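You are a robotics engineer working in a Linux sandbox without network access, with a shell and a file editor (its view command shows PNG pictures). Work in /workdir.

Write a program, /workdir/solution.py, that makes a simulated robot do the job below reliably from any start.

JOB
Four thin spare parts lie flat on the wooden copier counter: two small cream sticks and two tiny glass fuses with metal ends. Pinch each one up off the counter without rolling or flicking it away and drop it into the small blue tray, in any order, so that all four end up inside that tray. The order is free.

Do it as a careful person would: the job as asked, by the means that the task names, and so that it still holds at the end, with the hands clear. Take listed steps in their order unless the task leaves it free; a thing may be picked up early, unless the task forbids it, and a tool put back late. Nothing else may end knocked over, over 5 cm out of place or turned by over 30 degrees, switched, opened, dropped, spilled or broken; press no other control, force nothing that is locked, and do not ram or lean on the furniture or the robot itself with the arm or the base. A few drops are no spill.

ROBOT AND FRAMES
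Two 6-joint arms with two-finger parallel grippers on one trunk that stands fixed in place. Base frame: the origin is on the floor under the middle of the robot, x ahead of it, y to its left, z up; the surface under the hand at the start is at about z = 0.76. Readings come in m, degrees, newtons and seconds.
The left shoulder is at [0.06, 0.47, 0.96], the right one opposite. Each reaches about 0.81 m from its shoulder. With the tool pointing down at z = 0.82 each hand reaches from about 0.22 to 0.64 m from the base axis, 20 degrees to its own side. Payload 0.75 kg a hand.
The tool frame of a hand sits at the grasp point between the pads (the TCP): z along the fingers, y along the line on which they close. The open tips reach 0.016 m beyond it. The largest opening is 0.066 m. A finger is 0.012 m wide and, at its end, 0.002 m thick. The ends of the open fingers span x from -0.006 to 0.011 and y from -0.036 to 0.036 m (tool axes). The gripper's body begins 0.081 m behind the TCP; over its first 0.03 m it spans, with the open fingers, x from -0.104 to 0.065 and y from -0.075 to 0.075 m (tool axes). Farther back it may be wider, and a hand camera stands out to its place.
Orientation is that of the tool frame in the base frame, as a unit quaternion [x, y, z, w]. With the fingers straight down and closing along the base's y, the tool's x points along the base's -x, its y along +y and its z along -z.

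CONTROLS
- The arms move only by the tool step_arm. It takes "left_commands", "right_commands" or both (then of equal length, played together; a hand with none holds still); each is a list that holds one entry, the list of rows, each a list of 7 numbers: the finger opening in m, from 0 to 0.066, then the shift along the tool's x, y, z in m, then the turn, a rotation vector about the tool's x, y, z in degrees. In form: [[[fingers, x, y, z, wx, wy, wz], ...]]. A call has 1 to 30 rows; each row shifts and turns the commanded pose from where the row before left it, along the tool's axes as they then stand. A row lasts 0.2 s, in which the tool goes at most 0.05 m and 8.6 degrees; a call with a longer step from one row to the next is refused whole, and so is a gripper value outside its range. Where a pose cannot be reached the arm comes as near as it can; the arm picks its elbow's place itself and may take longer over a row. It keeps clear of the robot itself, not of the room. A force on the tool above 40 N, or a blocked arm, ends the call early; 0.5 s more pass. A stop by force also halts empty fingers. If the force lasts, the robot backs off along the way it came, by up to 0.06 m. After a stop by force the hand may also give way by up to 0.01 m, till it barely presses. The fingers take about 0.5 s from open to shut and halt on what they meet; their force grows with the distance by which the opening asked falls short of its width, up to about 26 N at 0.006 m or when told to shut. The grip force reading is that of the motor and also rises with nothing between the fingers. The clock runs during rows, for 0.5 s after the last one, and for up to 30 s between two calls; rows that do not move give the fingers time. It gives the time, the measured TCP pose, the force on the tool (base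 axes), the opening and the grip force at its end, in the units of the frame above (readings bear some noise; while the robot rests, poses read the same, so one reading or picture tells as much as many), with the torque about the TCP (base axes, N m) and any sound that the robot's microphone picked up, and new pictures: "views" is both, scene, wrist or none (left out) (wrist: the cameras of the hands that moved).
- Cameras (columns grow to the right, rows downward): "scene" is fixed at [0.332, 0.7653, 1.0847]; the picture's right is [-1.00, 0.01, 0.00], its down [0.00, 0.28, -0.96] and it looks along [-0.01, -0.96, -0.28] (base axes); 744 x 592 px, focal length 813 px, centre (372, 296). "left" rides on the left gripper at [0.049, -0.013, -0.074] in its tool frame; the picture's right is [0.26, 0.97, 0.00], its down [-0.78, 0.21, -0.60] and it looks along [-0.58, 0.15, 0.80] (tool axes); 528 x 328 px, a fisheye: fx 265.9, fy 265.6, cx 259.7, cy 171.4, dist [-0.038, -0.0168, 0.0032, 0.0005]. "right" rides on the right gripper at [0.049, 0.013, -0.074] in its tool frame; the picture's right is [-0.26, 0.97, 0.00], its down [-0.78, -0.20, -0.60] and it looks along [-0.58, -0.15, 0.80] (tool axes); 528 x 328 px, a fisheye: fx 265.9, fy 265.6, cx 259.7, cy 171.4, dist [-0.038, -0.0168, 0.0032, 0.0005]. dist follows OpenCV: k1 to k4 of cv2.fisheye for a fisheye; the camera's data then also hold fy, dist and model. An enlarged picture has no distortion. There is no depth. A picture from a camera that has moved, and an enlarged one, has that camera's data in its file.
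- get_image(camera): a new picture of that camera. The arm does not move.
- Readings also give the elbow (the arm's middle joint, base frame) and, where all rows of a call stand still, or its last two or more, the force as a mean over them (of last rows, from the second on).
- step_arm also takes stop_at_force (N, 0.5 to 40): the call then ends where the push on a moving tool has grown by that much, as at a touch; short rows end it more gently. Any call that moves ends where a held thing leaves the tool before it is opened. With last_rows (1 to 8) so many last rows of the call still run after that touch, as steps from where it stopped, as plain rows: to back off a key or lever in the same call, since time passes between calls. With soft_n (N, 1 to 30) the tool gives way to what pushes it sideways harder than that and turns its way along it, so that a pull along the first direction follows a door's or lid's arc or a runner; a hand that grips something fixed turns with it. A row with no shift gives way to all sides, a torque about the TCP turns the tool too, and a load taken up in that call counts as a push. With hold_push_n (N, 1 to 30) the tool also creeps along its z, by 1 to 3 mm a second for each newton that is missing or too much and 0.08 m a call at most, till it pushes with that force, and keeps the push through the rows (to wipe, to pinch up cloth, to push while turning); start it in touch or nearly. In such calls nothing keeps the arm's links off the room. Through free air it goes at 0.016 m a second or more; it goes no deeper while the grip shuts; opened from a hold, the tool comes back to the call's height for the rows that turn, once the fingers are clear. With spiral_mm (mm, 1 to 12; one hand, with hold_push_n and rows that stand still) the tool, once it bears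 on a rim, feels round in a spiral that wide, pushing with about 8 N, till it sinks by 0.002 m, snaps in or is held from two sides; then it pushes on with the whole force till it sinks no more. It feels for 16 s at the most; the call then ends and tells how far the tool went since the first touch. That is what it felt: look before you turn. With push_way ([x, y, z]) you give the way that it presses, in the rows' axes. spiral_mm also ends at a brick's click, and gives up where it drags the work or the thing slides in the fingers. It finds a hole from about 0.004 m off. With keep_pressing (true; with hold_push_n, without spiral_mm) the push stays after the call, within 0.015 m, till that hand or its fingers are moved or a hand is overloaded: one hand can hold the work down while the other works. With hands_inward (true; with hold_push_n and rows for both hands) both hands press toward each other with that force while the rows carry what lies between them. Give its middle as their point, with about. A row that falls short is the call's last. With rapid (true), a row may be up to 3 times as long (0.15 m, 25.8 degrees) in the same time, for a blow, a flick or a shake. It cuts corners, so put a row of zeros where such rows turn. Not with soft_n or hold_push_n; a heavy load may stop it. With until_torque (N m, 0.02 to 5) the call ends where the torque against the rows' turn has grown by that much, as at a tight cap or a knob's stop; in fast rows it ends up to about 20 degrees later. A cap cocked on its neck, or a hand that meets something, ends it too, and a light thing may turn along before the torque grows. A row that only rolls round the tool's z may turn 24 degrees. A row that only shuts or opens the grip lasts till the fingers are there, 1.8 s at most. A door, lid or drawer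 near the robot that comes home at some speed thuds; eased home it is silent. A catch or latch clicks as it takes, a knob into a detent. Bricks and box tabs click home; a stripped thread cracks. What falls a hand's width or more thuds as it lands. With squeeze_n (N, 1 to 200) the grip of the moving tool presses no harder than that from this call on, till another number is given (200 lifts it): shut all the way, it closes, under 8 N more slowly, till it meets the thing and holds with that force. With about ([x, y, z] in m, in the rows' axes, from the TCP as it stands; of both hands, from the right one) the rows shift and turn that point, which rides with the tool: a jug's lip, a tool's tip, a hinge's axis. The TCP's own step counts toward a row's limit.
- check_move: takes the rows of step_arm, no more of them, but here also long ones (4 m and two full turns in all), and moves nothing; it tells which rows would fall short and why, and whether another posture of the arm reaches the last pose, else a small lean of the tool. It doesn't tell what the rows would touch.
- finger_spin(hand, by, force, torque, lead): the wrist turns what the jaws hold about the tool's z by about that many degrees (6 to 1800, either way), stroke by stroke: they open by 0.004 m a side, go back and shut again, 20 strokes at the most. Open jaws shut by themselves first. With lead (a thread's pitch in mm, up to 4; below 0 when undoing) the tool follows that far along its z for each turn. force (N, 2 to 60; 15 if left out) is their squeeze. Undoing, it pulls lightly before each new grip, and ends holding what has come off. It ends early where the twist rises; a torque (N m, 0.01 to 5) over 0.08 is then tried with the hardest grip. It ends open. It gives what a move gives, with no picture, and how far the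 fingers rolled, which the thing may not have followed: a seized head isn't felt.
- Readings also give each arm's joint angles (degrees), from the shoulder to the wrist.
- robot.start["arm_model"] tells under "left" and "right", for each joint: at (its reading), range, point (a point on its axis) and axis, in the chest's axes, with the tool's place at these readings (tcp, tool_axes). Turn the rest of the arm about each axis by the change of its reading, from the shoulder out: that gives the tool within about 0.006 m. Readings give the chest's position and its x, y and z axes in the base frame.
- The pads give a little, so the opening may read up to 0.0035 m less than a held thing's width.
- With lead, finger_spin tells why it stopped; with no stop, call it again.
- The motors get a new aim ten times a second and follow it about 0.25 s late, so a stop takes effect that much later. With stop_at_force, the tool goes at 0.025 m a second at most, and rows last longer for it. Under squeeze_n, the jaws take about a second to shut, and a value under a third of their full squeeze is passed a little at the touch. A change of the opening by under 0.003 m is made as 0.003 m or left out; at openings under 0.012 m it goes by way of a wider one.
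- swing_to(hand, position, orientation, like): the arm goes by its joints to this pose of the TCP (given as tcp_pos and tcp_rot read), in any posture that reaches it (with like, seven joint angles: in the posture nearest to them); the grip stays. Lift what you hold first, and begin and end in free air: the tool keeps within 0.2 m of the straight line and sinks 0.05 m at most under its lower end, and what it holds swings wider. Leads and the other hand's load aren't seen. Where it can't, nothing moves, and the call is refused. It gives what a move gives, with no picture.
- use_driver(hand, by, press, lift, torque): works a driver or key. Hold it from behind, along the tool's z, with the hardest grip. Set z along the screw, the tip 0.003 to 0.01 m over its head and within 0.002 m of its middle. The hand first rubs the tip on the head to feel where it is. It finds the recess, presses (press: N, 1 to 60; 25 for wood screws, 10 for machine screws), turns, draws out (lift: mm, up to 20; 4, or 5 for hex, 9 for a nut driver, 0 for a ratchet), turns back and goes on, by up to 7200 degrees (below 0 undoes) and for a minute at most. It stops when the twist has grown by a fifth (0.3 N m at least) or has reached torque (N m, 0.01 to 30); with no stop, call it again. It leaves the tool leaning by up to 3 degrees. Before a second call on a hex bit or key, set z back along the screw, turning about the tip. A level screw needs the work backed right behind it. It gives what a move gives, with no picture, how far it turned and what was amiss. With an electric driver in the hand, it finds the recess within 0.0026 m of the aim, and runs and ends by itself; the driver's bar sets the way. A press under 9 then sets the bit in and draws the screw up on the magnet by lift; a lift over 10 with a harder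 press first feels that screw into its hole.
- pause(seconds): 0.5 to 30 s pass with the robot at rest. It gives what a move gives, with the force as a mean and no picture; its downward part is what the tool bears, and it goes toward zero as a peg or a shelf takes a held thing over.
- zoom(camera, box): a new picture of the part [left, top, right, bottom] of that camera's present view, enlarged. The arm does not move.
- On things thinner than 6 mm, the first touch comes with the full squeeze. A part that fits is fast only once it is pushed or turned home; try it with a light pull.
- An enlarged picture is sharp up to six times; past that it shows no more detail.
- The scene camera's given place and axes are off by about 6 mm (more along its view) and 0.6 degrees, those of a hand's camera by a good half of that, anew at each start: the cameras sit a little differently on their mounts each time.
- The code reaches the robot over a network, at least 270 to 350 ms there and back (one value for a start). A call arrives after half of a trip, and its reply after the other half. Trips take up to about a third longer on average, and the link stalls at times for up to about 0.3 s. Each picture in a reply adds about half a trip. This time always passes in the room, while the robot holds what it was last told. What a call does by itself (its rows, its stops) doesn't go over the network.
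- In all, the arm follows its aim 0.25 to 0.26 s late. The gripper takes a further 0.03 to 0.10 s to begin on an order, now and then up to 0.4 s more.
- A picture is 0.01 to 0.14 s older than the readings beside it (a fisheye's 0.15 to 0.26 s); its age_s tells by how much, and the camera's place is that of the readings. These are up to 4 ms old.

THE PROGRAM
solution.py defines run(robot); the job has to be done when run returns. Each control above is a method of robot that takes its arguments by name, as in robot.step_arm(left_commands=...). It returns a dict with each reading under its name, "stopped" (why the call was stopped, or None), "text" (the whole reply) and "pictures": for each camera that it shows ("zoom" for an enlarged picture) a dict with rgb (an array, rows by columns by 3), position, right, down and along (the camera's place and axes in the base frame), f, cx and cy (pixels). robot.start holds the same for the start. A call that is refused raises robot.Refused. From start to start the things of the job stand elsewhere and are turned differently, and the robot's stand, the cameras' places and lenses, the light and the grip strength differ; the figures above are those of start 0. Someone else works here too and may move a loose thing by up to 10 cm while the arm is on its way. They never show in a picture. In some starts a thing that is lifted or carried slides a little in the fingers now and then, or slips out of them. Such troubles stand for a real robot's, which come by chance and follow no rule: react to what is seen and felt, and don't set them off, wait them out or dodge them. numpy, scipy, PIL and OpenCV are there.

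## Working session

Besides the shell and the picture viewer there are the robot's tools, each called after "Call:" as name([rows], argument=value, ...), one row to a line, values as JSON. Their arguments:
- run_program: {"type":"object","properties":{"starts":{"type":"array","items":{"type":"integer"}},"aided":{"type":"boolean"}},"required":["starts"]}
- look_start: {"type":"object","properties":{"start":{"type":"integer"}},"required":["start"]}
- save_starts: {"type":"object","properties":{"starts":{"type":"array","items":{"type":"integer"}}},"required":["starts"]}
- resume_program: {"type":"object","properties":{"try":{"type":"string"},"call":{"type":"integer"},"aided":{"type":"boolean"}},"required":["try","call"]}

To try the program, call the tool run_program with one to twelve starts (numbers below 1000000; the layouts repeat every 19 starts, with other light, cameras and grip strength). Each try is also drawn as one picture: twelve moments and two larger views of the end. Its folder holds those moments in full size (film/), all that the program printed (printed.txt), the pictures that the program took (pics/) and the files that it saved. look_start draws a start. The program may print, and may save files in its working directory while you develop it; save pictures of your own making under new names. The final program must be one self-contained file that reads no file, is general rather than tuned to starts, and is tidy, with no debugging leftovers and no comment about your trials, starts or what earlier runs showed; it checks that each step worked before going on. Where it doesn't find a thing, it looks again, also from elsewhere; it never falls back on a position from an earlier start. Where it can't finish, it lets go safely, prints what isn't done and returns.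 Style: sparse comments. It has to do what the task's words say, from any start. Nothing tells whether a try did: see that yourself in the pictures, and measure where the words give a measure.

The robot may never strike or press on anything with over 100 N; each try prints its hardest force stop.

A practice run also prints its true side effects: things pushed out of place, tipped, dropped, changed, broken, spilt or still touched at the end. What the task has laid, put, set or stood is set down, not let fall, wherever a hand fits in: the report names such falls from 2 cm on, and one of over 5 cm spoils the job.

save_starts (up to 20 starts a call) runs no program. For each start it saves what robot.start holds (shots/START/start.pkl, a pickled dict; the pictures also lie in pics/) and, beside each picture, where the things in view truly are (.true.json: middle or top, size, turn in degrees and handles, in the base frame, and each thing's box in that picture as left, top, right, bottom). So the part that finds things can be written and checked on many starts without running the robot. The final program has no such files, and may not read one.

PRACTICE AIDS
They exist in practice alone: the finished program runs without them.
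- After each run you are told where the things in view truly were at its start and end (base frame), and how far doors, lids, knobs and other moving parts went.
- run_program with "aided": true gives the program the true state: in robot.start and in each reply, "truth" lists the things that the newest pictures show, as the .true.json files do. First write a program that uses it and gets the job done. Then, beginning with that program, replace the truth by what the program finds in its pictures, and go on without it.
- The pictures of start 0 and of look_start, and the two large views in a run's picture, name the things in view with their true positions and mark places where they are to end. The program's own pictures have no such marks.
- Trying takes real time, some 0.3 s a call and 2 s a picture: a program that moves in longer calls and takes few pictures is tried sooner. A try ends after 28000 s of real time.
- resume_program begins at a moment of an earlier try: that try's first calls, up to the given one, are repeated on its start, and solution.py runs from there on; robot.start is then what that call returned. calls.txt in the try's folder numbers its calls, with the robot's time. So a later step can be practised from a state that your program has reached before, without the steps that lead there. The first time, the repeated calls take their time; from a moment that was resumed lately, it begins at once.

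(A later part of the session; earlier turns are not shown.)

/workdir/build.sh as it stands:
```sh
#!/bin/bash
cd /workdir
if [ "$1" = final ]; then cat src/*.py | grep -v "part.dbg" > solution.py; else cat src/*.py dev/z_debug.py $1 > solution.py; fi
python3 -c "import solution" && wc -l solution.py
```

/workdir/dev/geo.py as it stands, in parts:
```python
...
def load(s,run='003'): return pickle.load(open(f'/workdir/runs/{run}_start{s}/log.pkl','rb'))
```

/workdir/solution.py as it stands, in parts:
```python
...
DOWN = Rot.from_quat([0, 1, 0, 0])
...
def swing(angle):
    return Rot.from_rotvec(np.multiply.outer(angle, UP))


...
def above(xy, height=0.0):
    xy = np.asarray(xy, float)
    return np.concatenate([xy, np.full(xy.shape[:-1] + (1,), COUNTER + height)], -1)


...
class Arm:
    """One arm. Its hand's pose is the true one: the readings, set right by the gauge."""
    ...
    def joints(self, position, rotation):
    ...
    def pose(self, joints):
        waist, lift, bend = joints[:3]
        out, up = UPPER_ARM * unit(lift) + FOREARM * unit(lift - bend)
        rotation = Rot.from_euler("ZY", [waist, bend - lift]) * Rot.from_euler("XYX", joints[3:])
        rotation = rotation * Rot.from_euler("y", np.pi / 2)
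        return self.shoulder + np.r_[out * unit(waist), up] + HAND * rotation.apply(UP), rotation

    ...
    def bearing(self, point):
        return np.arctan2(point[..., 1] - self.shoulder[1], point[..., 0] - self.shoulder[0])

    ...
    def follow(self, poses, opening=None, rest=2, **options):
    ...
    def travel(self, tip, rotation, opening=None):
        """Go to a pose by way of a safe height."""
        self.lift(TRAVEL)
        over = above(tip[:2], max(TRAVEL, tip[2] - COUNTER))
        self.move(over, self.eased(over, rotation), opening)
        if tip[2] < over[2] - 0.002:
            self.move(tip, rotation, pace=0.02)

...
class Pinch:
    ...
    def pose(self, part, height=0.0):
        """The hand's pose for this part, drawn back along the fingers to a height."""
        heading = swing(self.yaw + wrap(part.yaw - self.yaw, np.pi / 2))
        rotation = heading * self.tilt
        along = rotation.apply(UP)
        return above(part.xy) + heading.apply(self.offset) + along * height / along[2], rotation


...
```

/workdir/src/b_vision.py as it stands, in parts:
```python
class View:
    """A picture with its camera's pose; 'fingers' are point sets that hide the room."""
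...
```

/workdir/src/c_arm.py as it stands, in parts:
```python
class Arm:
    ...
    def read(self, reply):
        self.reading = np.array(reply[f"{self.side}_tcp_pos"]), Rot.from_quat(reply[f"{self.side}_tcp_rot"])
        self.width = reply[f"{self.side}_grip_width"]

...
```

```bash
cd /workdir/runs/005_start0; head -150 log.txt | cut -c1-260
```

```text
[  0 t0] >> park (., left)
[  1 t2]       move l [330. 330. 220.] R[0. 0. 0.] miss [-1.6 -0.2  5.1] D0.388 F [13.1 -7.9  3.5] w66.0 g0.1
[  1 t2] >> park (., right)
[  2 t5]       move r [ 330. -330.  220.] R[0. 0. 0.] miss [-2.4 -1.1  2.8] D0.388 F [12.1  7.6  2.8] w66.0 g0.0
[  3 t5]    find_tray -> tray[416.1  42.6] y13.5
[  3 t5] >> gauge (., left, tray[416.1  42.6] y13.5)
[  4 t10]       move l [408.3  72.3 150. ] R[-50.2  -2.    0. ] miss [1.1 1.4 1. ] D0.552 F [-16.5  20.   -4.1] w66.0 g0.0
[  5 t10]       zoom 0 find_lens/gauge/<module>/_run_code
[  6 t10]       zoom 1 gauge/<module>/_run_code
[  6 t10]    correct left [-1.9 -0.4 -0.4] rise-0.5 lens [ 39.4 -11.4 -89.2]
[  6 t10]    gauge -> .
[  6 t10] >> park (., left)
[  7 t15]       move l [330. 330. 220.] R[0. 0. 0.] miss [-0.1 -1.3 -1.7] D0.390 F [12.7 -7.9  1.6] w66.0 g0.1
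[  7 t15] >> gauge (., right, tray[416.1  42.6] y13.5)
[  8 t19]       move r [404.3   3.2 150. ] R[ 55.3 -16.   -0.4] miss [-0.2 -0.2  2.8] D0.554 F [-14.8 -20.7  -4.3] w66.0 g0.1
[  9 t19]       zoom 2 find_lens/gauge/<module>/_run_code
[ 10 t19]       zoom 3 gauge/<module>/_run_code
[ 10 t19]    correct right [-0.2 -1.6  4.4] rise1.7 lens [ 41.4  13.4 -89.9]
[ 10 t19]    gauge -> .
[ 10 t19] >> survey (., right, 0.3300, 0.1000, 0.2200, 0)
[ 11 t24]       move r [ 330. -100.  220.] R[0. 0. 0.] miss [ 1.5  5.8 -5.9] D0.522 F [12.9 17.6  1.9] w66.0 g0.1
[ 12 t24]       zoom 4 survey/<module>/_run_code
[ 12 t24]    find_parts -> (fuse[ 414.1 -113.5] y-47 m0.67 [32.75  6.    0.67  0.1  -0.37 -1.06  0.  ])
[ 12 t24] >> fetch (., fuse[ 414.1 -113.5] y-47 m0.67 [32.75  6.    0.67  0.1  -0.37 -1.06  0.  ])
[ 12 t24]    plan_pinch -> pinch yaw-47 lean40 roll0 off[3.  0.  3.2] w6 open20 cost4.1
[ 12 t24]    plan_pinch -> pinch yaw133 lean-0 roll0 off[0. 0. 0.] w6 open20 cost0.5
[ 12 t24] >> pick (., right, fuse[ 414.1 -113.5] y-47 m0.67 [32.75  6.    0.67  0.1  -0.37 -1.06  0.  ])
[ 13 t31]       move r [ 408.4 -138.2  120. ] R[45.2  0.   0. ] miss [-3.1 -3.3 -1.2] D0.510 F [-4.1 -4.4  2.6] w66.0 g0.1
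[ 14 t31]       zoom 5 sight/pick/fetch
[ 14 t31]    find_parts -> (fuse[ 412.5 -115.1] y-48 m0.73 [33.    5.5   0.87  0.07 -0.36 -1.18  0.  ])
[ 14 t31]    find_tray -> None
[ 14 t31]    plan_pinch -> pinch yaw132 lean-0 roll0 off[0. 0. 0.] w6 open20 cost0.5
[ 15 t36]       move r [ 412.5 -115.1  120. ] R[131.9   0.    0. ] miss [-0.3 -1.8 -2.2] D0.524 F [-13.5 -12.9  -0.3] w19.2 g0.0
[ 16 t38]       move r [ 412.5 -115.1   45. ] R[131.9   0.    0. ] miss [2.  0.7 0.2] D0.510 F [1.9 2.7 5.3] w19.2 g0.1
[ 17 t38]       zoom 6 sight/pick/fetch
[ 17 t38]    find_parts -> ()
[ 17 t38] !! pick the part isn't where it was seen
[ 17 t38] >> let_go (., right)
[ 18 t40]       grip 0.0195 -> 0.0192 0.0 [0.4108, -0.111, 0.8188] [0.2, 0.7, 4.8]
[ 19 t42]       move r [ 414.3 -114.7  120. ] R[132.3   0.3  -0.4] miss [ 0.6  0.4 -3.7] D0.524 F [ 1.2  1.1 -9.3] w19.2 g0.1
[ 19 t42] >> survey (., left, 0.3300, 0.1000, 0.2200, 0)
[ 19 t42] >> park (., right)
[ 20 t47]       move r [ 330. -330.  220.] R[0. 0. 0.] miss [-2.5 -0.   6.7] D0.392 F [12.5  6.7  0.7] w66.0 g0.0
[ 21 t50]       move l [330. 100. 220.] R[0. 0. 0.] miss [-2.9  0.9 -0.3] D0.519 F [-10.8  16.3  -5.6] w66.0 g0.2
[ 22 t50]       zoom 7 survey/<module>/_run_code
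[ 22 t50]    find_parts -> (stick[526.7 198.6] y66 m0.39 [41.75 10.38  0.91  0.59 -0.36 -1.17  0.  ], fuse[367.3 219.2] y79 m0.71 [34.75  5.62  0.75  0.05 -0.36 -1.11  0.  ], stick[331.1   3.6] y-86 m0.84 [46.5  11.25  0.8   0.51 -0.33 -1.24  0.  ])
[ 22 t50] >> fetch (., stick[526.7 198.6] y66 m0.39 [41.75 10.38  0.91  0.59 -0.36 -1.17  0.  ])
[ 22 t50]    plan_pinch -> pinch yaw246 lean-0 roll0 off[0. 0. 0.] w8 open21 cost0.4
[ 22 t50]    plan_pinch -> None
[ 22 t50] >> pick (., left, stick[526.7 198.6] y66 m0.39 [41.75 10.38  0.91  0.59 -0.36 -1.17  0.  ])
[ 23 t57]       move l [512.2 220.2 120. ] R[-30.2   0.    0. ] miss [-0.2  1.3 -0.9] D0.541 F [-20.6  11.8  -2.8] w66.0 g0.0
[ 24 t57]       zoom 8 sight/pick/fetch
[ 24 t57]    find_parts -> (stick[531.2 192.4] y66 m0.46 [40.    8.75  0.84  0.51 -0.34 -1.12  0.  ])
[ 24 t57]    find_tray -> None
[ 24 t57]    plan_pinch -> pinch yaw246 lean-0 roll0 off[0. 0. 0.] w8 open21 cost0.4
[ 25 t62]       move l [531.2 192.4 120. ] R[-114.2   -0.4    4. ] miss [ 3.6 -0.9  0.2] D0.551 F [-12.9   7.6   0.3] w20.6 g0.1
[ 26 t64]       move l [531.2 192.4  45. ] R[-114.2    0.     0. ] miss [-0.1  0.1 -1.2] D0.552 F [-15.    8.8   3.2] w20.6 g0.2
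[ 27 t64]       zoom 9 sight/pick/fetch
[ 27 t64]    find_parts -> (stick[531.5 192.5] y66 m0.50 [40.    8.    0.76  0.57 -0.34 -1.    0.  ])
[ 28 t67]       move l [531.5 192.5  24. ] R[-114.    0.    0.] miss [-0.9 -0.1 -0.1] D0.551 F [-1.5  1.6  5.2] w20.6 g0.1
[ 29 t67]       zoom 10 sight/pick/fetch
[ 29 t67]    find_parts -> (stick[531.4 192.4] y65 m0.50 [40.    8.    0.72  0.62 -0.34 -0.96  0.  ])
[ 30 t69]       move l [531.4 192.4  12. ] R[-114.7    0.     0. ] miss [ 1.1 -1.2  1.9] D0.550 F [ 5.5 -3.2  4.1] w20.6 g0.1
[ 31 t70]       move l [531.4 192.4  12. ] R[-114.7    0.     0. ] miss [-0.8  0.5 -1.8] D0.550 F [ 6.1 -4.1  4.6] w20.6 g0.0
[ 31 t70] >> touch_down (., left, pinch yaw246 lean-0 roll0 off[0. 0. 0.] w8 open21 cost0.4, stick[531.4 192.4] y65 m0.50 [40.    8.    0.72  0.62 -0.34 -0.96  0.  ])
[ 32 t72]       move l [531.4 192.4   6. ] R[-114.7    0.     0. ] miss [ 4.  -2.4  3.2] D0.549 F [-5.5  4.1  3.7] w20.6 g0.1
[ 33 t73]       move l [531.4 192.4   6. ] R[-114.7    0.     0. ] miss [-2.3  1.3 -2.6] D0.549 F [ 5.3 -4.1  2.7] w20.6 g0.1
[ 34 t75]       move l [531.4 192.4   6. ] R[-114.7    0.     0. ] miss [-1.9  0.2 -1.9] D0.549 F [ 0.8  1.1 -2.8] w20.6 g0.0
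[ 35 t76]       move l [531.4 192.4   4.5] R[-114.7    0.     0. ] miss [-0.6 -0.7 -0.2] D0.549 F [-2.5  0.4 -1.5] w20.6 g0.0
[ 36 t78]       move l [531.4 192.4   3. ] R[-114.7    0.     0. ] miss [-0.4  0.6  0.6] D0.549 F [ 0.3 -0.9  2.8] w20.6 g0.1
[ 36 t78]    touch_down -> 0.0036
[ 37 t78]       zoom 11 sight/pick/fetch
[ 37 t78]    find_parts -> (stick[531.2 194.2] y66 m0.57 [38.5   7.5   0.53  0.41 -0.38 -0.89  0.  ])
[ 38 t82]       grip 0.0 -> 0.0 15.7 [0.5283, 0.1888, 0.7797] [7.4, -5.5, 5.1]
[ 38 t82] !! pick the part isn't held
[ 38 t82] >> let_go (., left)
[ 39 t84]       grip 0.008 -> 0.0078 0.0 [0.5283, 0.1888, 0.7798] [-7.8, 4.3, 4.0]
[ 40 t86]       move l [530.4 193.3  30. ] R[-114.7    0.    -0.2] miss [ -3.1   2.3 -10.5] D0.551 F [-0.4 -0.1 -8.5] w7.9 g0.1
[ 41 t88]       move l [530.4 193.3 120. ] R[-114.7   -0.4    3.8] miss [ 0.5 -0.3  2.3] D0.551 F [11.6 -5.6 -3.9] w7.9 g0.1
[ 41 t88] >> fetch (., fuse[367.3 219.2] y79 m0.71 [34.75  5.62  0.75  0.05 -0.36 -1.11  0.  ])
[ 41 t88]    plan_pinch -> pinch yaw259 lean-0 roll0 off[0. 0. 0.] w6 open20 cost0.2
[ 41 t88]    plan_pinch -> None
[ 41 t88] >> pick (., left, fuse[367.3 219.2] y79 m0.71 [34.75  5.62  0.75  0.05 -0.36 -1.11  0.  ])
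[ 42 t92]       move l [356.4 242.8 120. ] R[-39.2   0.    0. ] miss [-0.8  0.5  4. ] D0.405 F [13.2 -9.5 -1.2] w65.5 g0.1
[ 43 t92]       zoom 12 sight/pick/fetch
[ 43 t92]    find_parts -> (fuse[372.6 220.6] y78 m0.80 [32.    5.    0.83  0.03 -0.35 -1.11  0.  ])
[ 43 t92] !! pick the part isn't where it was seen
[ 43 t92] >> let_go (., left)
[ 44 t96]       grip 0.066 -> 0.0655 0.0 [0.3588, 0.2402, 0.9041] [11.2, -8.0, -2.2]
[ 44 t96] >> fetch (., stick[331.1   3.6] y-86 m0.84 [46.5  11.25  0.8   0.51 -0.33 -1.24  0.  ])
[ 44 t96]    plan_pinch -> pinch yaw-86 lean-0 roll0 off[0. 0. 0.] w8 open21 cost0.2
[ 44 t96]    plan_pinch -> pinch yaw94 lean15 roll-3 off[-5.  -0.   1.9] w8 open21 cost1.6
[ 44 t96] >> pick (., left, stick[331.1   3.6] y-86 m0.84 [46.5  11.25  0.8   0.51 -0.33 -1.24  0.  ])
[ 45 t99]       move l [329.2  29.5 120. ] R[-59.8   0.    0. ] miss [2.3 1.4 0.4] D0.541 F [-11.7  20.5  -3.3] w65.5 g0.1
[ 46 t99]       zoom 13 sight/pick/fetch
[ 46 t99]    find_parts -> (stick[330.4 -28.8] y88 m0.92 [46.   10.    0.87  0.52 -0.31 -1.29  0.  ], fuse[323.1 -39.3] y-53 m0.95 [33.25  6.5   0.32  0.14 -0.32 -1.14  0.  ], stick[328.1   8.2] y-78 m0.78 [35.   10.    0.94  0.49 -0.34 -1.13  0.  ])
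[ 46 t99]    find_tray -> tray[414.7  60.3] y13.5
[ 46 t99]    plan_pinch -> pinch yaw-78 lean-0 roll0 off[0. 0. 0.] w8 open21 cost40.1
[ 47 t104]       move l [328.1   8.2 120. ] R[-77.8  -1.9   0.6] miss [ 0.6 -0.9  0.3] D0.551 F [-10.1  20.4  -2.5] w33.8 g0.0
[ 48 t106]       move l [328.1   8.2  45. ] R[-77.8   0.    0. ] miss [ 0.1 -1.4  3.5] D0.544 F [ 0.5 -2.   4.6] w21.7 g0.1
[ 49 t106]       zoom 14 sight/pick/fetch
[ 49 t106]    find_parts -> ()
[ 49 t106] !! pick the part isn't where it was seen
[ 49 t106] >> let_go (., left)
[ 50 t108]       grip 0.0217 -> 0.0217 0.1 [0.3287, 0.0023, 0.8278] [-0.9, -0.1, 4.0]
[ 51 t110]       move l [327.7   7.  120. ] R[-77.8  -2.5   0.8] miss [ -1.4   2.2 -10.9] D0.549 F [-0.4  2.2 -8.7] w21.7 g0.1
[ 51 t110] >> survey (., left, 0.3300, 0.2800, 0.2200, 0)
[ 52 t112]       move l [326.3   9.2 120. ] R[-77.6  -1.4   0.4] miss [0.1 0.3 0.1] D0.551 F [-0.8  2.3 -7.9] w21.7 g0.2
[ 53 t116]       move l [330. 280. 220.] R[0. 0. 0.] miss [ 0.5 -2.1  9.7] D0.412 F [10.9 -9.5  1.6] w65.8 g0.0
[ 54 t116]       zoom 15 survey/<module>/_run_code
[ 54 t116]    find_parts -> (stick[533.6 200.6] y66 m0.36 [40.25 11.    1.01  0.59 -0.32 -1.22  0.  ], fuse[375.2 221. ] y79 m0.71 [32.25  5.62  0.7   0.02 -0.36 -1.09  0.  ])
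[ 54 t116] >> fetch (., stick[533.6 200.6] y66 m0.36 [40.25 11.    1.01  0.59 -0.32 -1.22  0.  ])
[ 54 t116]    plan_pinch -> pinch yaw246 lean-0 roll0 off[0. 0. 0.] w8 open21 cost0.4
[ 54 t116]    plan_pinch -> None
[ 54 t116] >> pick (., left, stick[533.6 200.6] y66 m0.36 [40.25 11.    1.01  0.59 -0.32 -1.22  0.  ])
[ 55 t122]       move l [518.9 222.1 120. ] R[-29.6   0.    0. ] miss [-1.9  2.3 -1.6] D0.546 F [-22.5  10.9  -3.1] w65.8 g0.0
[ 56 t122]       zoom 16 sight/pick/fetch
[ 56 t122]    find_parts -> (stick[530.8 193.5] y66 m0.47 [39.25  8.5   0.83  0.52 -0.34 -1.13  0.  ])
[ 56 t122]    find_tray -> None
[ 56 t122]    plan_pinch -> pinch yaw246 lean-0 roll0 off[0. 0. 0.] w8 open21 cost0.4
[ 57 t127]       move l [530.8 193.5 120. ] R[-114.2   -0.4    4. ] miss [ 0.9 -0.1 -1.5] D0.551 F [-16.4  10.2  -0.3] w22.1 g0.1
[ 58 t129]       move l [530.8 193.5  45. ] R[-114.2    0.     0. ] miss [-1.2 -2.2 -0.4] D0.552 F [-10.3   6.4   2.4] w22.1 g0.0
[ 59 t129]       zoom 17 sight/pick/fetch
[ 59 t129]    find_parts -> (stick[531.3 193.6] y65 m0.50 [39.    8.    0.77  0.56 -0.34 -1.01  0.  ])
[ 60 t132]       move l [531.3 193.6  24. ] R[-114.5    0.     0. ] miss [-3.4  0.6 -2. ] D0.550 F [ 4.1 -2.8  4.7] w22.1 g0.0
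[ 61 t133]       move l [531.3 193.6  24. ] R[-114.5    0.     0. ] miss [ 0.6 -0.7  0.3] D0.550 F [-22.3  12.1   1.1] w22.1 g0.0
[ 62 t133]       zoom 18 sight/pick/fetch
[ 62 t133]    find_parts -> (stick[531.7 193.3] y65 m0.52 [38.75  7.75  0.73  0.61 -0.34 -0.96  0.  ])
[ 63 t136]       move l [531.7 193.3  12. ] R[-114.7    0.     0. ] miss [ 2.1 -0.3  0.2] D0.550 F [ 4.6 -3.   5.6] w22.1 g0.0
[ 64 t137]       move l [531.7 193.3  12. ] R[-114.7    0.     0. ] miss [-1.3  1.2 -3.8] D0.550 F [12.2 -7.3 -2.3] w22.1 g0.0
[ 65 t139]       move l [531.7 193.3  12. ] R[-114.7    0.     0. ] miss [-1.9  0.9 -3.8] D0.550 F [ 0.4 -0.4 -4.7] w22.1 g0.1
[ 65 t139] >> touch_down (., left, pinch yaw246 lean-0 roll0 off[0. 0. 0.] w8 open21 cost0.4, stick[531.7 193.3] y65 m0.52 [38.75  7.75  0.73  0.61 -0.34 -0.96  0.  ])
[ 66 t140]       move l [531.7 193.3   6. ] R[-114.7    0.     0. ] miss [ 1.8 -1.1  2.5] D0.549 F [-10.5   7.4   3.7] w22.1 g0.0
[ 67 t142]       move l [531.7 193.3   6. ] R[-114.7    0.     0. ] miss [ 0.6 -0.4 -0.5] D0.549 F [-19.9  11.5   2.5] w22.1 g0.0
[ 68 t143]       move l [531.7 193.3   4.5] R[-114.7    0.     0. ] miss [-1.3  1.3 -1.6] D0.549 F [ 2.9 -1.9  4.1] w22.1 g0.0
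[ 69 t144]       move l [531.7 193.3   3. ] R[-114.7    0.     0. ] miss [0.2 0.4 0.1] D0.549 F [-15.1   8.4   4.3] w22.1 g0.2
[ 70 t146]       move l [531.7 193.3   1.5] R[-114.7    0.     0. ] miss [-1.7  0.7 -2.1] D0.549 F [ 5.4 -2.4  4.6] w22.1 g0.0
[ 71 t147]       move l [531.7 193.3   0. ] R[-114.7    0.     0. ] miss [-2.9 -0.2 -0.7] D0.549 F [-1.3  1.8 -3.4] w22.1 g0.1
[ 72 t149]       move l [531.7 193.3  -1.5] R[-114.7    0.     0. ] miss [-2.2  0.3 -0.9] D0.549 F [ 5.3 -3.8  4.7] w22.1 g0.0
[ 73 t150]       move l [531.7 193.3  -3. ] R[-114.7    0.     0. ] miss [-0.7 -0.4 -0.8] D0.549 F [-11.3   5.8   3.5] w22.1 g0.1
[ 74 t152]       move l [531.7 193.3  -4.5] R[-114.7    0.     0. ] miss [-0.4 -0.2  0.3] D0.549 F [ 2.8 -2.8  6.9] w22.1 g0.1
[ 75 t153]       move l [531.7 193.3  -6. ] R[-114.7    0.     0. ] miss [-0.5 -0.2  1.8] D0.549 F [ 3.5 -3.3  7.5] w22.1 g0.3
[ 75 t153]    touch_down -> -0.0042
[ 76 t153]       zoom 19 sight/pick/fetch
[ 76 t153]    find_parts -> (stick[531.3 192.2] y66 m0.62 [40.5   8.    0.49  0.43 -0.38 -0.88  0.  ])
[ 77 t158]       grip 0.0 -> 0.0073 10.0 [0.5306, 0.1879, 0.7758] [1.5, -1.9, 7.0]
[ 78 t160]       move l [532.7 192.5  30. ] R[-114.9   -0.1    0.3] miss [-1.7  1.5 -5.8] D0.551 F [-3.4  0.9 -8.7] w7.3 g9.6
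[ 79 t161]       move l [532.7 192.5  45. ] R[-114.9   -0.1    0.3] miss [ 0.4 -0.5  0.9] D0.552 F [-2.6  0.9 -8.4] w7.3 g9.6
[ 79 t161]    pick -> (stick[531.3 192.2] y66 m0.62 [40.5   8.    0.49  0.43 -0.38 -0.88  0.  ], pinch yaw246 lean-0 roll0 off[0. 0. 0.] w8 open21 cost0.4, arr)
[ 79 t161] >> put (., left, stick[531.3 192.2] y66 m0.62 [40.5   8.    0.49  0.43 -0.38 -0.88  0.  ], pinch yaw246 lean-0 roll0 off[0. 0. 0.] w8 open21 cost0.4, arr)
```

View /workdir/runs/005_start0/film.png

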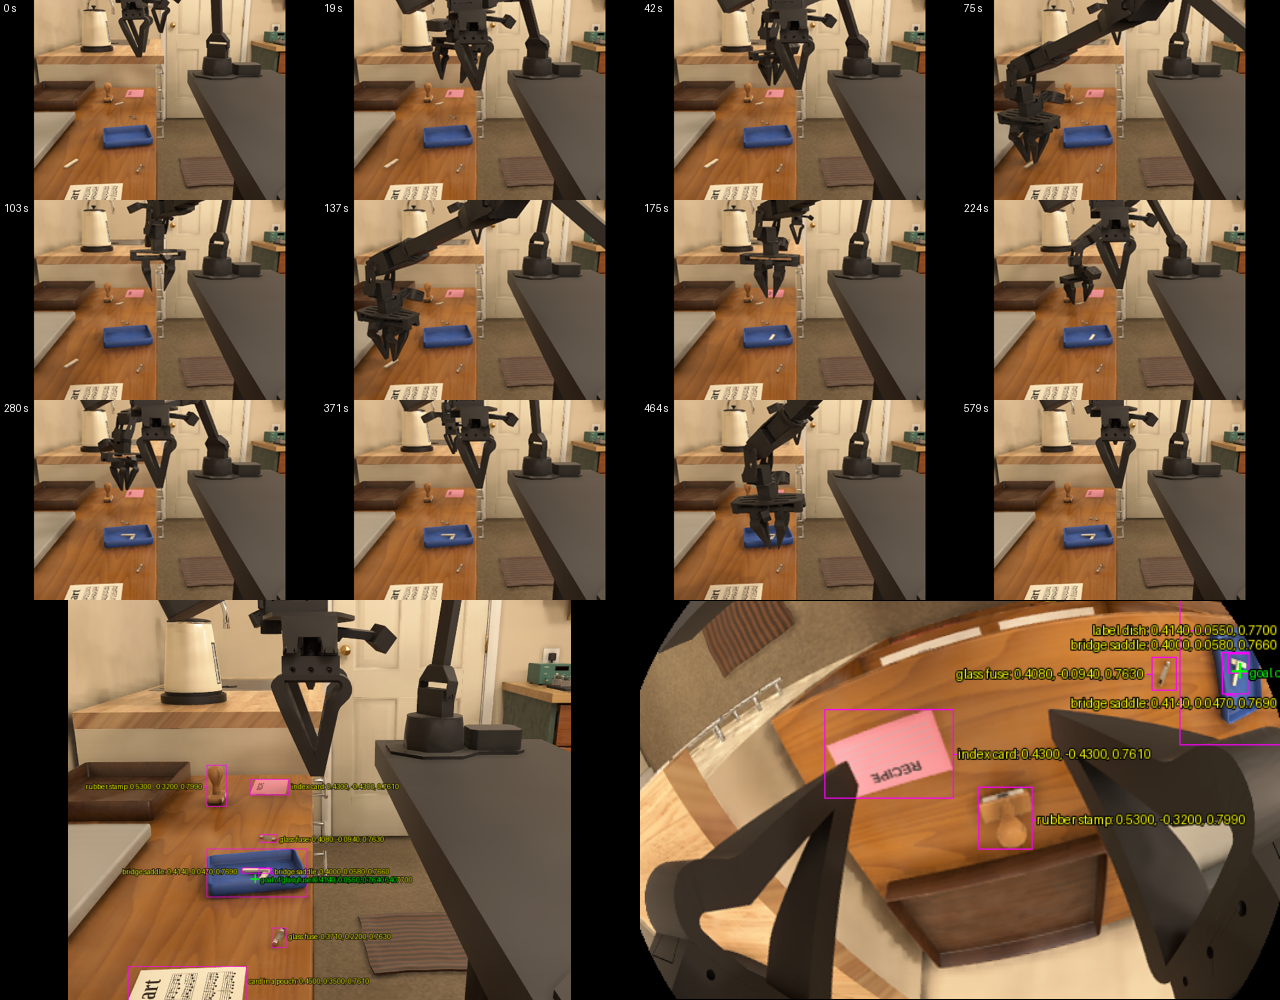

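```bash
cd /workdir; ls -la --time-style=full-iso runs/005_start0 | head; ls -la --time-style=full-iso solution.py; cat > dev/x_joint.py <<'E'

def run(robot):
    out=[]
    for side,xy in (("left",[0.53,0.19]),("right",[0.40,-0.22])):
        arm=Arm(robot,side)
        arm.travel(above(xy,0.07),swing(arm.bearing(np.array(xy)))*DOWN,0.02)
        q=arm.joints(*arm.command)
        def go(dq,tag,rest=2):
            nonlocal q
            q=q+np.radians(dq); arm.follow([arm.pose(q)],rest=rest)
            out.append((side,tag,np.degrees(q),np.degrees(arm.joints(*arm.reading))))
        e=np.eye(6)
        for j,st,n in ((0,0.06,8),(1,0.25,12),(2,0.12,9)):
            for s in [1]*n+[-1]*n+[1]*(n//2)+[-1]*(n//2): go(e[j]*st*s,f"j{j}")
        for d in (1,-1,1,-1,0.8,-0.8,0,0): go(e[2]*d,"big2")
        for d in (2.5,-2.5,2.2,-2.2,0,0): go(e[1]*d,"big1")
        for k in range(10): go(-0.15*e[1],"down")
        arm.travel(above([0.33,0.33*arm.sign],0.2),DOWN)
    _pk.dump(out,open("joint.pkl","wb"))
E
./build.sh dev/x_joint.py
```

```text
total 8004
drwxr-xr-x  4 agent agent    4096 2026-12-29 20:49:54.455684597 +0000 .
drwxr-xr-x 11 agent agent    4096 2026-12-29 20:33:40.979638059 +0000 ..
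-rw-r--r--  1 agent agent    5401 1970-01-01 00:00:00.000000000 +0000 calls.txt
drwxr-xr-x  2 agent agent    4096 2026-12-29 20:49:54.423684596 +0000 film
-rw-r--r--  1 agent agent 1304771 1970-01-01 00:00:00.000000000 +0000 film.png
-rw-r--r--  1 agent agent   48088 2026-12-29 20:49:17.857112608 +0000 log.txt
drwxr-xr-x  2 agent agent    4096 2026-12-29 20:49:10.681999566 +0000 pics
-rw-r--r--  1 agent agent     757 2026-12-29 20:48:55.991681802 +0000 printed.txt
-rw-r--r--  1 agent agent   45290 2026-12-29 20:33:40.985609792 +0000 solution.py
-rw-r--r-- 1 agent agent 45290 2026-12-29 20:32:54.287666197 +0000 solution.py
961 solution.py
```

Call:
run_program(starts=[0])

```text
start 0: the program crashed; ended at 3 s after 1 calls; force stops 0; side effects: none; picture: runs/006_start0/film.png
truly, at the start (base frame, m): bridge saddle middle [0.53, 0.192, 0.762], turned 154.0 degrees; label dish top [0.415, 0.057, 0.764], turned 11.0 degrees; bridge saddle middle [0.48, -0.275, 0.762], turned -46.0 degrees; glass fuse middle [0.371, 0.22, 0.763], turned 166.0 degrees; glass fuse middle [0.413, -0.113, 0.763], turned 40.0 degrees; label dish middle [0.415, 0.057, 0.77], turned 11.0 degrees; card in a pouch middle [0.45, 0.35, 0.761], turned -87.0 degrees; rubber stamp middle [0.53, -0.32, 0.799], turned -90.0 degrees; card in a pouch middle [0.45, 0.52, 0.761], turned -90.0 degrees; index card middle [0.43, -0.43, 0.761], turned -90.0 degrees; comb punch lever middle [0.779, 0.07, 1.026], turned to -0.0 degrees (shut 0.0, open 60.0)
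truly, at the end (base frame, m): bridge saddle middle [0.53, 0.192, 0.762], turned 154.0 degrees; label dish top [0.415, 0.057, 0.764], turned 11.0 degrees; bridge saddle middle [0.48, -0.275, 0.762], turned -46.0 degrees; glass fuse middle [0.371, 0.22, 0.763], turned 166.0 degrees; glass fuse middle [0.413, -0.113, 0.763], turned 40.0 degrees; label dish middle [0.415, 0.057, 0.77], turned 11.0 degrees; card in a pouch middle [0.45, 0.35, 0.761], turned -87.0 degrees; comb punch middle [0.73, 0.07, 0.81], turned -90.0 degrees; comb punch lever middle [0.779, 0.07, 1.026], turned to -0.0 degrees (shut 0.0, open 60.0); pouch press lid middle [0.706, 0.44, 0.855], turned to -0.0 degrees (shut 0.0, open 85.0); pouch press middle [0.709, 0.44, 0.81], turned -90.0 degrees; card in a pouch middle [0.45, 0.52, 0.761], turned -90.0 degrees; rubber stamp middle [0.53, -0.32, 0.799], turned -90.0 degrees; pouch press plug middle [0.917, 0.37, 0.885], turned -90.0 degrees; index card middle [0.43, -0.43, 0.761], turned -90.0 degrees
truly, parts that move: comb punch lever turns from 0 (shut) to 60 (open) degrees: -0 at the start, -0 to -0 on the way, -0 at the end; pouch press lid turns from 0 (shut) to 85 (open) degrees: -0 at the start, -0 to -0 on the way, -0 at the end
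Traceback (most recent call last):
  File "solution.py", line 948, in run
    arm.travel(above(xy,0.07),swing(arm.bearing(np.array(xy)))*DOWN,0.02)
    ~~~~~~~~~~^^^^^^^^^^^^^^^^^^^^^^^^^^^^^^^^^^^^^^^^^^^^^^^^^^^^^^^^^^^
  File "solution.py", line 562, in travel
    self.move(over, self.eased(over, rotation), opening)
    ~~~~~~~~~^^^^^^^^^^^^^^^^^^^^^^^^^^^^^^^^^^^^^^^^^^^
  File "solution.py", line 910, in _m
    _log("      move", self.side[0], (tip - UP * COUNTER) * 1000, _fmt(rotation), "miss", (self.hand()[0] - tip) * 1000, f"D{self.reach(tip, rotation):.3f}", "F", np.array(r[self.side + "_force"]), f"w{self.width*1000:.1f} g{r[self.side+'_gripper_force']}")
                                                                                                                                                                            ~^^^^^^^^^^^^^^^^^^^^^^
TypeError: 'NoneType' object is not subscriptable
```

```bash
cd /workdir; sed -i 's#cat src/\*.py dev/z_debug.py $1#cat src/*.py $1 dev/z_debug.py#' build.sh; ./build.sh dev/x_joint.py
```

```text
961 solution.py
```

Call:
run_program(starts=[0])

```text
start 0: the program ran to its end; ended at 342 s after 228 calls; force stops 0; side effects: none; picture: runs/007_start0/film.png
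truly, at the start (base frame, m): bridge saddle middle [0.53, 0.192, 0.762], turned 154.0 degrees; label dish top [0.415, 0.057, 0.764], turned 11.0 degrees; bridge saddle middle [0.48, -0.275, 0.762], turned -46.0 degrees; glass fuse middle [0.371, 0.22, 0.763], turned 166.0 degrees; glass fuse middle [0.413, -0.113, 0.763], turned 40.0 degrees; label dish middle [0.415, 0.057, 0.77], turned 11.0 degrees; card in a pouch middle [0.45, 0.35, 0.761], turned -87.0 degrees; rubber stamp middle [0.53, -0.32, 0.799], turned -90.0 degrees; card in a pouch middle [0.45, 0.52, 0.761], turned -90.0 degrees; index card middle [0.43, -0.43, 0.761], turned -90.0 degrees; comb punch lever middle [0.779, 0.07, 1.026], turned to -0.0 degrees (shut 0.0, open 60.0)
truly, at the end (base frame, m): bridge saddle middle [0.53, 0.192, 0.762], turned 154.0 degrees; label dish top [0.415, 0.057, 0.764], turned 11.0 degrees; bridge saddle middle [0.48, -0.275, 0.762], turned -46.0 degrees; glass fuse middle [0.371, 0.22, 0.763], turned 166.0 degrees; glass fuse middle [0.413, -0.113, 0.763], turned 40.0 degrees; card in a pouch middle [0.45, 0.35, 0.761], turned -87.0 degrees; index card middle [0.43, -0.43, 0.761], turned -90.0 degrees; rubber stamp middle [0.53, -0.32, 0.799], turned -90.0 degrees; card in a pouch middle [0.45, 0.52, 0.761], turned -90.0 degrees; label dish middle [0.415, 0.057, 0.77], turned 11.0 degrees; pouch press lid middle [0.706, 0.44, 0.855], turned to -0.0 degrees (shut 0.0, open 85.0); pouch press middle [0.709, 0.44, 0.81], turned -90.0 degrees
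truly, parts that move: comb punch lever turns from 0 (shut) to 60 (open) degrees: -0 at the start, -0 to -0 on the way, -0 at the end; pouch press lid turns from 0 (shut) to 85 (open) degrees: -0 at the start, -0 to -0 on the way, -0 at the end
```

```bash
cd /workdir; python3 - <<'E'
import pickle,numpy as np
np.set_printoptions(precision=2,suppress=True,linewidth=250)
o=pickle.load(open('runs/007_start0/joint.pkl','rb'))
for side in('left','right'):
    for tag,j in(('j0',0),('j1',1),('j2',2),('big2',2),('big1',1),('down',1)):
        r=[x for x in o if x[0]==side and x[1]==tag]
        c=np.array([x[2] for x in r]); m=np.array([x[3] for x in r])
        print(side,tag,'q',c[0])
        print('  cmd ',c[:,j]-c[0,j]); print('  meas',m[:,j]-c[0,j])
        if tag in('big1','big2','down'): print('  other',m[:,3-j]-c[0,3-j])
E
```

```text
left j0 q [-30.58  30.59  44.79   0.1   75.84   0.61]
  cmd  [ 0.    0.06  0.12  0.18  0.24  0.3   0.36  0.42  0.36  0.3   0.24  0.18  0.12  0.06  0.   -0.06  0.    0.06  0.12  0.18  0.12  0.06  0.   -0.06]
  meas [-0.15 -0.1  -0.01  0.    0.05  0.14  0.23  0.27  0.32  0.33  0.33  0.33  0.32  0.28  0.24  0.12  0.12  0.12  0.12  0.07  0.08  0.09  0.1   0.1 ]
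left j1 q [-30.64  30.84  44.79   0.1   75.84   0.61]
  cmd  [ 0.    0.25  0.5   0.75  1.    1.25  1.5   1.75  2.    2.25  2.5   2.75  2.5   2.25  2.    1.75  1.5   1.25  1.    0.75  0.5   0.25  0.   -0.25  0.    0.25  0.5   0.75  1.    1.25  1.    0.75  0.5   0.25  0.   -0.25]
  meas [-0.38 -0.34 -0.37 -0.27 -0.23 -0.29 -0.31 -0.08 -0.16  0.03  0.22  0.75  0.73  0.85  0.84  0.8   0.86  0.8   0.83  0.8   0.93  0.41  0.45  0.16  0.12  0.17 -0.01  0.01  0.05  0.1   0.04  0.16  0.14  0.06  0.09  0.07]
left j2 q [-30.64  30.59  44.91   0.1   75.84   0.61]
  cmd  [ 0.    0.12  0.24  0.36  0.48  0.6   0.72  0.84  0.96  0.84  0.72  0.6   0.48  0.36  0.24  0.12  0.   -0.12  0.    0.12  0.24  0.36  0.24  0.12  0.   -0.12]
  meas [-0.03 -0.34 -0.2  -0.05  0.02  0.18  0.44  0.66  0.7   0.67  0.38  0.28  0.19  0.08  0.14 -0.13 -0.34 -0.61 -0.45 -0.36 -0.22 -0.01  0.07  0.1   0.17 -0.56]
left big2 q [-30.64  30.59  45.79   0.1   75.84   0.61]
  cmd  [ 0.  -1.   0.  -1.  -0.2 -1.  -1.  -1. ]
  meas [-0.22 -0.5   0.06 -0.92 -0.92 -0.87 -0.99 -1.06]
  other [-0.22 -0.17 -0.13 -0.17 -0.22 -0.2  -0.25 -0.28]
left big1 q [-30.64  33.09  44.79   0.1   75.84   0.61]
  cmd  [ 0.  -2.5 -0.3 -2.5 -2.5 -2.5]
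  meas [-2.11 -2.07 -2.06 -2.11 -2.23 -2.12]
  other [ 0.02  0.04 -0.24 -0.31 -0.45 -0.17]
left down q [-30.64  30.44  44.79   0.1   75.84   0.61]
  cmd  [ 0.   -0.15 -0.3  -0.45 -0.6  -0.75 -0.9  -1.05 -1.2  -1.35]
  meas [ 0.49  0.41  0.28 -0.3  -0.3  -0.46 -0.65 -0.67 -0.73 -0.84]
  other [-0.13 -0.17 -0.23 -0.21 -0.19 -0.4  -0.38 -0.36  0.23  0.11]
right j0 q [36.23 54.1  88.49 -0.18 56.67  0.07]
  cmd  [ 0.    0.06  0.12  0.18  0.24  0.3   0.36  0.42  0.36  0.3   0.24  0.18  0.12  0.06  0.   -0.06  0.    0.06  0.12  0.18  0.12  0.06  0.   -0.06]
  meas [0.05 0.05 0.04 0.01 0.05 0.12 0.26 0.27 0.31 0.32 0.35 0.34 0.34 0.18 0.17 0.15 0.14 0.13 0.12 0.12 0.11 0.09 0.08 0.06]
right j1 q [36.17 54.35 88.49 -0.18 56.67  0.07]
  cmd  [ 0.    0.25  0.5   0.75  1.    1.25  1.5   1.75  2.    2.25  2.5   2.75  2.5   2.25  2.    1.75  1.5   1.25  1.    0.75  0.5   0.25  0.   -0.25  0.    0.25  0.5   0.75  1.    1.25  1.    0.75  0.5   0.25  0.   -0.25]
  meas [-0.05 -0.06 -0.02 -0.04  0.03  0.09  0.06  0.27  0.6   0.77  1.06  1.34  1.39  1.44  1.46  1.44  1.52  1.41  1.36  1.37  1.01  1.    0.6   0.43  0.42  0.34  0.37  0.41  0.4   0.43  0.45  0.49  0.35  0.37  0.39  0.38]
right j2 q [36.17 54.1  88.61 -0.18 56.67  0.07]
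  cmd  [ 0.    0.12  0.24  0.36  0.48  0.6   0.72  0.84  0.96  0.84  0.72  0.6   0.48  0.36  0.24  0.12  0.   -0.12  0.    0.12  0.24  0.36  0.24  0.12  0.   -0.12]
  meas [-0.19 -0.1   0.02  0.13  0.15  0.12  0.41  0.53  1.02  0.95  0.99  0.87  0.79  0.49  0.39  0.23  0.15 -0.04 -0.11 -0.02  0.05  0.14  0.21  0.14  0.12 -0.  ]
right big2 q [36.17 54.1  89.49 -0.18 56.67  0.07]
  cmd  [ 0.  -1.   0.  -1.  -0.2 -1.  -1.  -1. ]
  meas [-0.31 -0.94 -0.47 -0.75 -0.56 -0.62 -0.75 -0.76]
  other [0.23 0.25 0.16 0.22 0.19 0.16 0.13 0.16]
right big1 q [36.17 56.6  88.49 -0.18 56.67  0.07]
  cmd  [ 0.  -2.5 -0.3 -2.5 -2.5 -2.5]
  meas [-1.76 -1.75 -1.71 -1.75 -1.84 -1.81]
  other [-0.04 -0.11 -0.05 -0.12 -0.17 -0.09]
right down q [36.17 53.95 88.49 -0.18 56.67  0.07]
  cmd  [ 0.   -0.15 -0.3  -0.45 -0.6  -0.75 -0.9  -1.05 -1.2  -1.35]
  meas [ 0.63  0.52  0.4   0.37  0.16  0.16 -0.2  -0.21 -0.24 -0.59]
  other [ 0.03 -0.05 -0.05  0.02  0.07  0.12  0.02  0.03  0.04 -0.03]
```

```bash
cd /workdir/dev; cat > lib.py <<'E'
import sys,time,pickle,glob,json
exec(''.join(open(f).read() for f in sorted(glob.glob('/workdir/src/*.py'))))
np.set_printoptions(precision=2,suppress=True,linewidth=220)
def views(run):
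    V=pickle.load(open(f'/workdir/runs/{run}/views.pkl','rb'))
    for v in V:
        pic=dict(v['va'][0]); pic['rgb']=cv2.imdecode(pic['rgb'],1); v['view']=View(pic,*v['va'][1:])
    return V
def sheet(ims,name='m1',cols=4,size=390):
    ims=[cv2.resize(i,(size,size),interpolation=cv2.INTER_AREA) for i in ims]
    while len(ims)%cols: ims.append(np.zeros_like(ims[0]))
    cv2.imwrite(f'/workdir/pics/{name}.png',np.vstack([np.hstack(ims[i:i+cols]) for i in range(0,len(ims),cols)])[...,::-1])
def label(im,t):
    im=im.copy(); cv2.putText(im,t,(5,22),0,0.7,(0,255,0),2); return im
E
cat > show.py <<'E'
from lib import *
ims=[];V=None
for a in sys.argv[1:]:
    if 'start' in a: V=views(a); r=a
    else: ims.append(label(V[int(a)]['view'].rgb,f"{r[9:]}:{a} {V[int(a)]['tag'].split('/')[0]}"))
sheet(ims)
E
grep -n "zoom\|left the tool" ../runs/005_start0/log.txt | awk '{print $4,$5,$6}' | sed -n '20,110p' | tr '\n' ';' | cut -c1-2500; python3 show.py 005_start0 1 4 7 13 14 6 11 19 20 21 22 23
```

```text
zoom 19 sight/pick/fetch;zoom 20 put/fetch;zoom 21 gauge/fetch;zoom 22 sight/pick/fetch;zoom 23 sight/pick/fetch;zoom 24 survey/<module>/_run_code;25 sight/pick/fetch ;26 sight/pick/fetch ;27 sight/pick/fetch ;28 sight/pick/fetch ;29 put/fetch ;30 gauge/fetch ;31 sight/pick/fetch ;32 survey/<module>/_run_code ;33 sight/pick/fetch ;34 sight/pick/fetch ;35 sight/pick/fetch ;36 sight/pick/fetch ;37 survey/<module>/_run_code ;38 sight/pick/fetch ;39 sight/pick/fetch ;40 sight/pick/fetch ;41 sight/pick/fetch ;42 survey/<module>/_run_code ;43 sight/pick/fetch ;44 sight/pick/fetch ;45 survey/<module>/_run_code ;46 survey/<module>/_run_code ;47 sight/pick/fetch ;48 sight/pick/fetch ;49 sight/pick/fetch ;50 sight/pick/fetch ;51 survey/<module>/_run_code ;52 sight/pick/fetch ;53 sight/pick/fetch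 ;54 survey/<module>/_run_code ;55 sight/pick/fetch ;56 sight/pick/fetch ;57 survey/<module>/_run_code ;58 survey/<module>/_run_code ;59 sight/pick/fetch ;60 sight/pick/fetch ;61 sight/pick/fetch ;62 sight/pick/fetch ;pick the right;63 survey/<module>/_run_code ;64 sight/pick/fetch ;65 sight/pick/fetch ;66 survey/<module>/_run_code ;67 sight/pick/fetch ;68 sight/pick/fetch ;69 survey/<module>/_run_code ;
```

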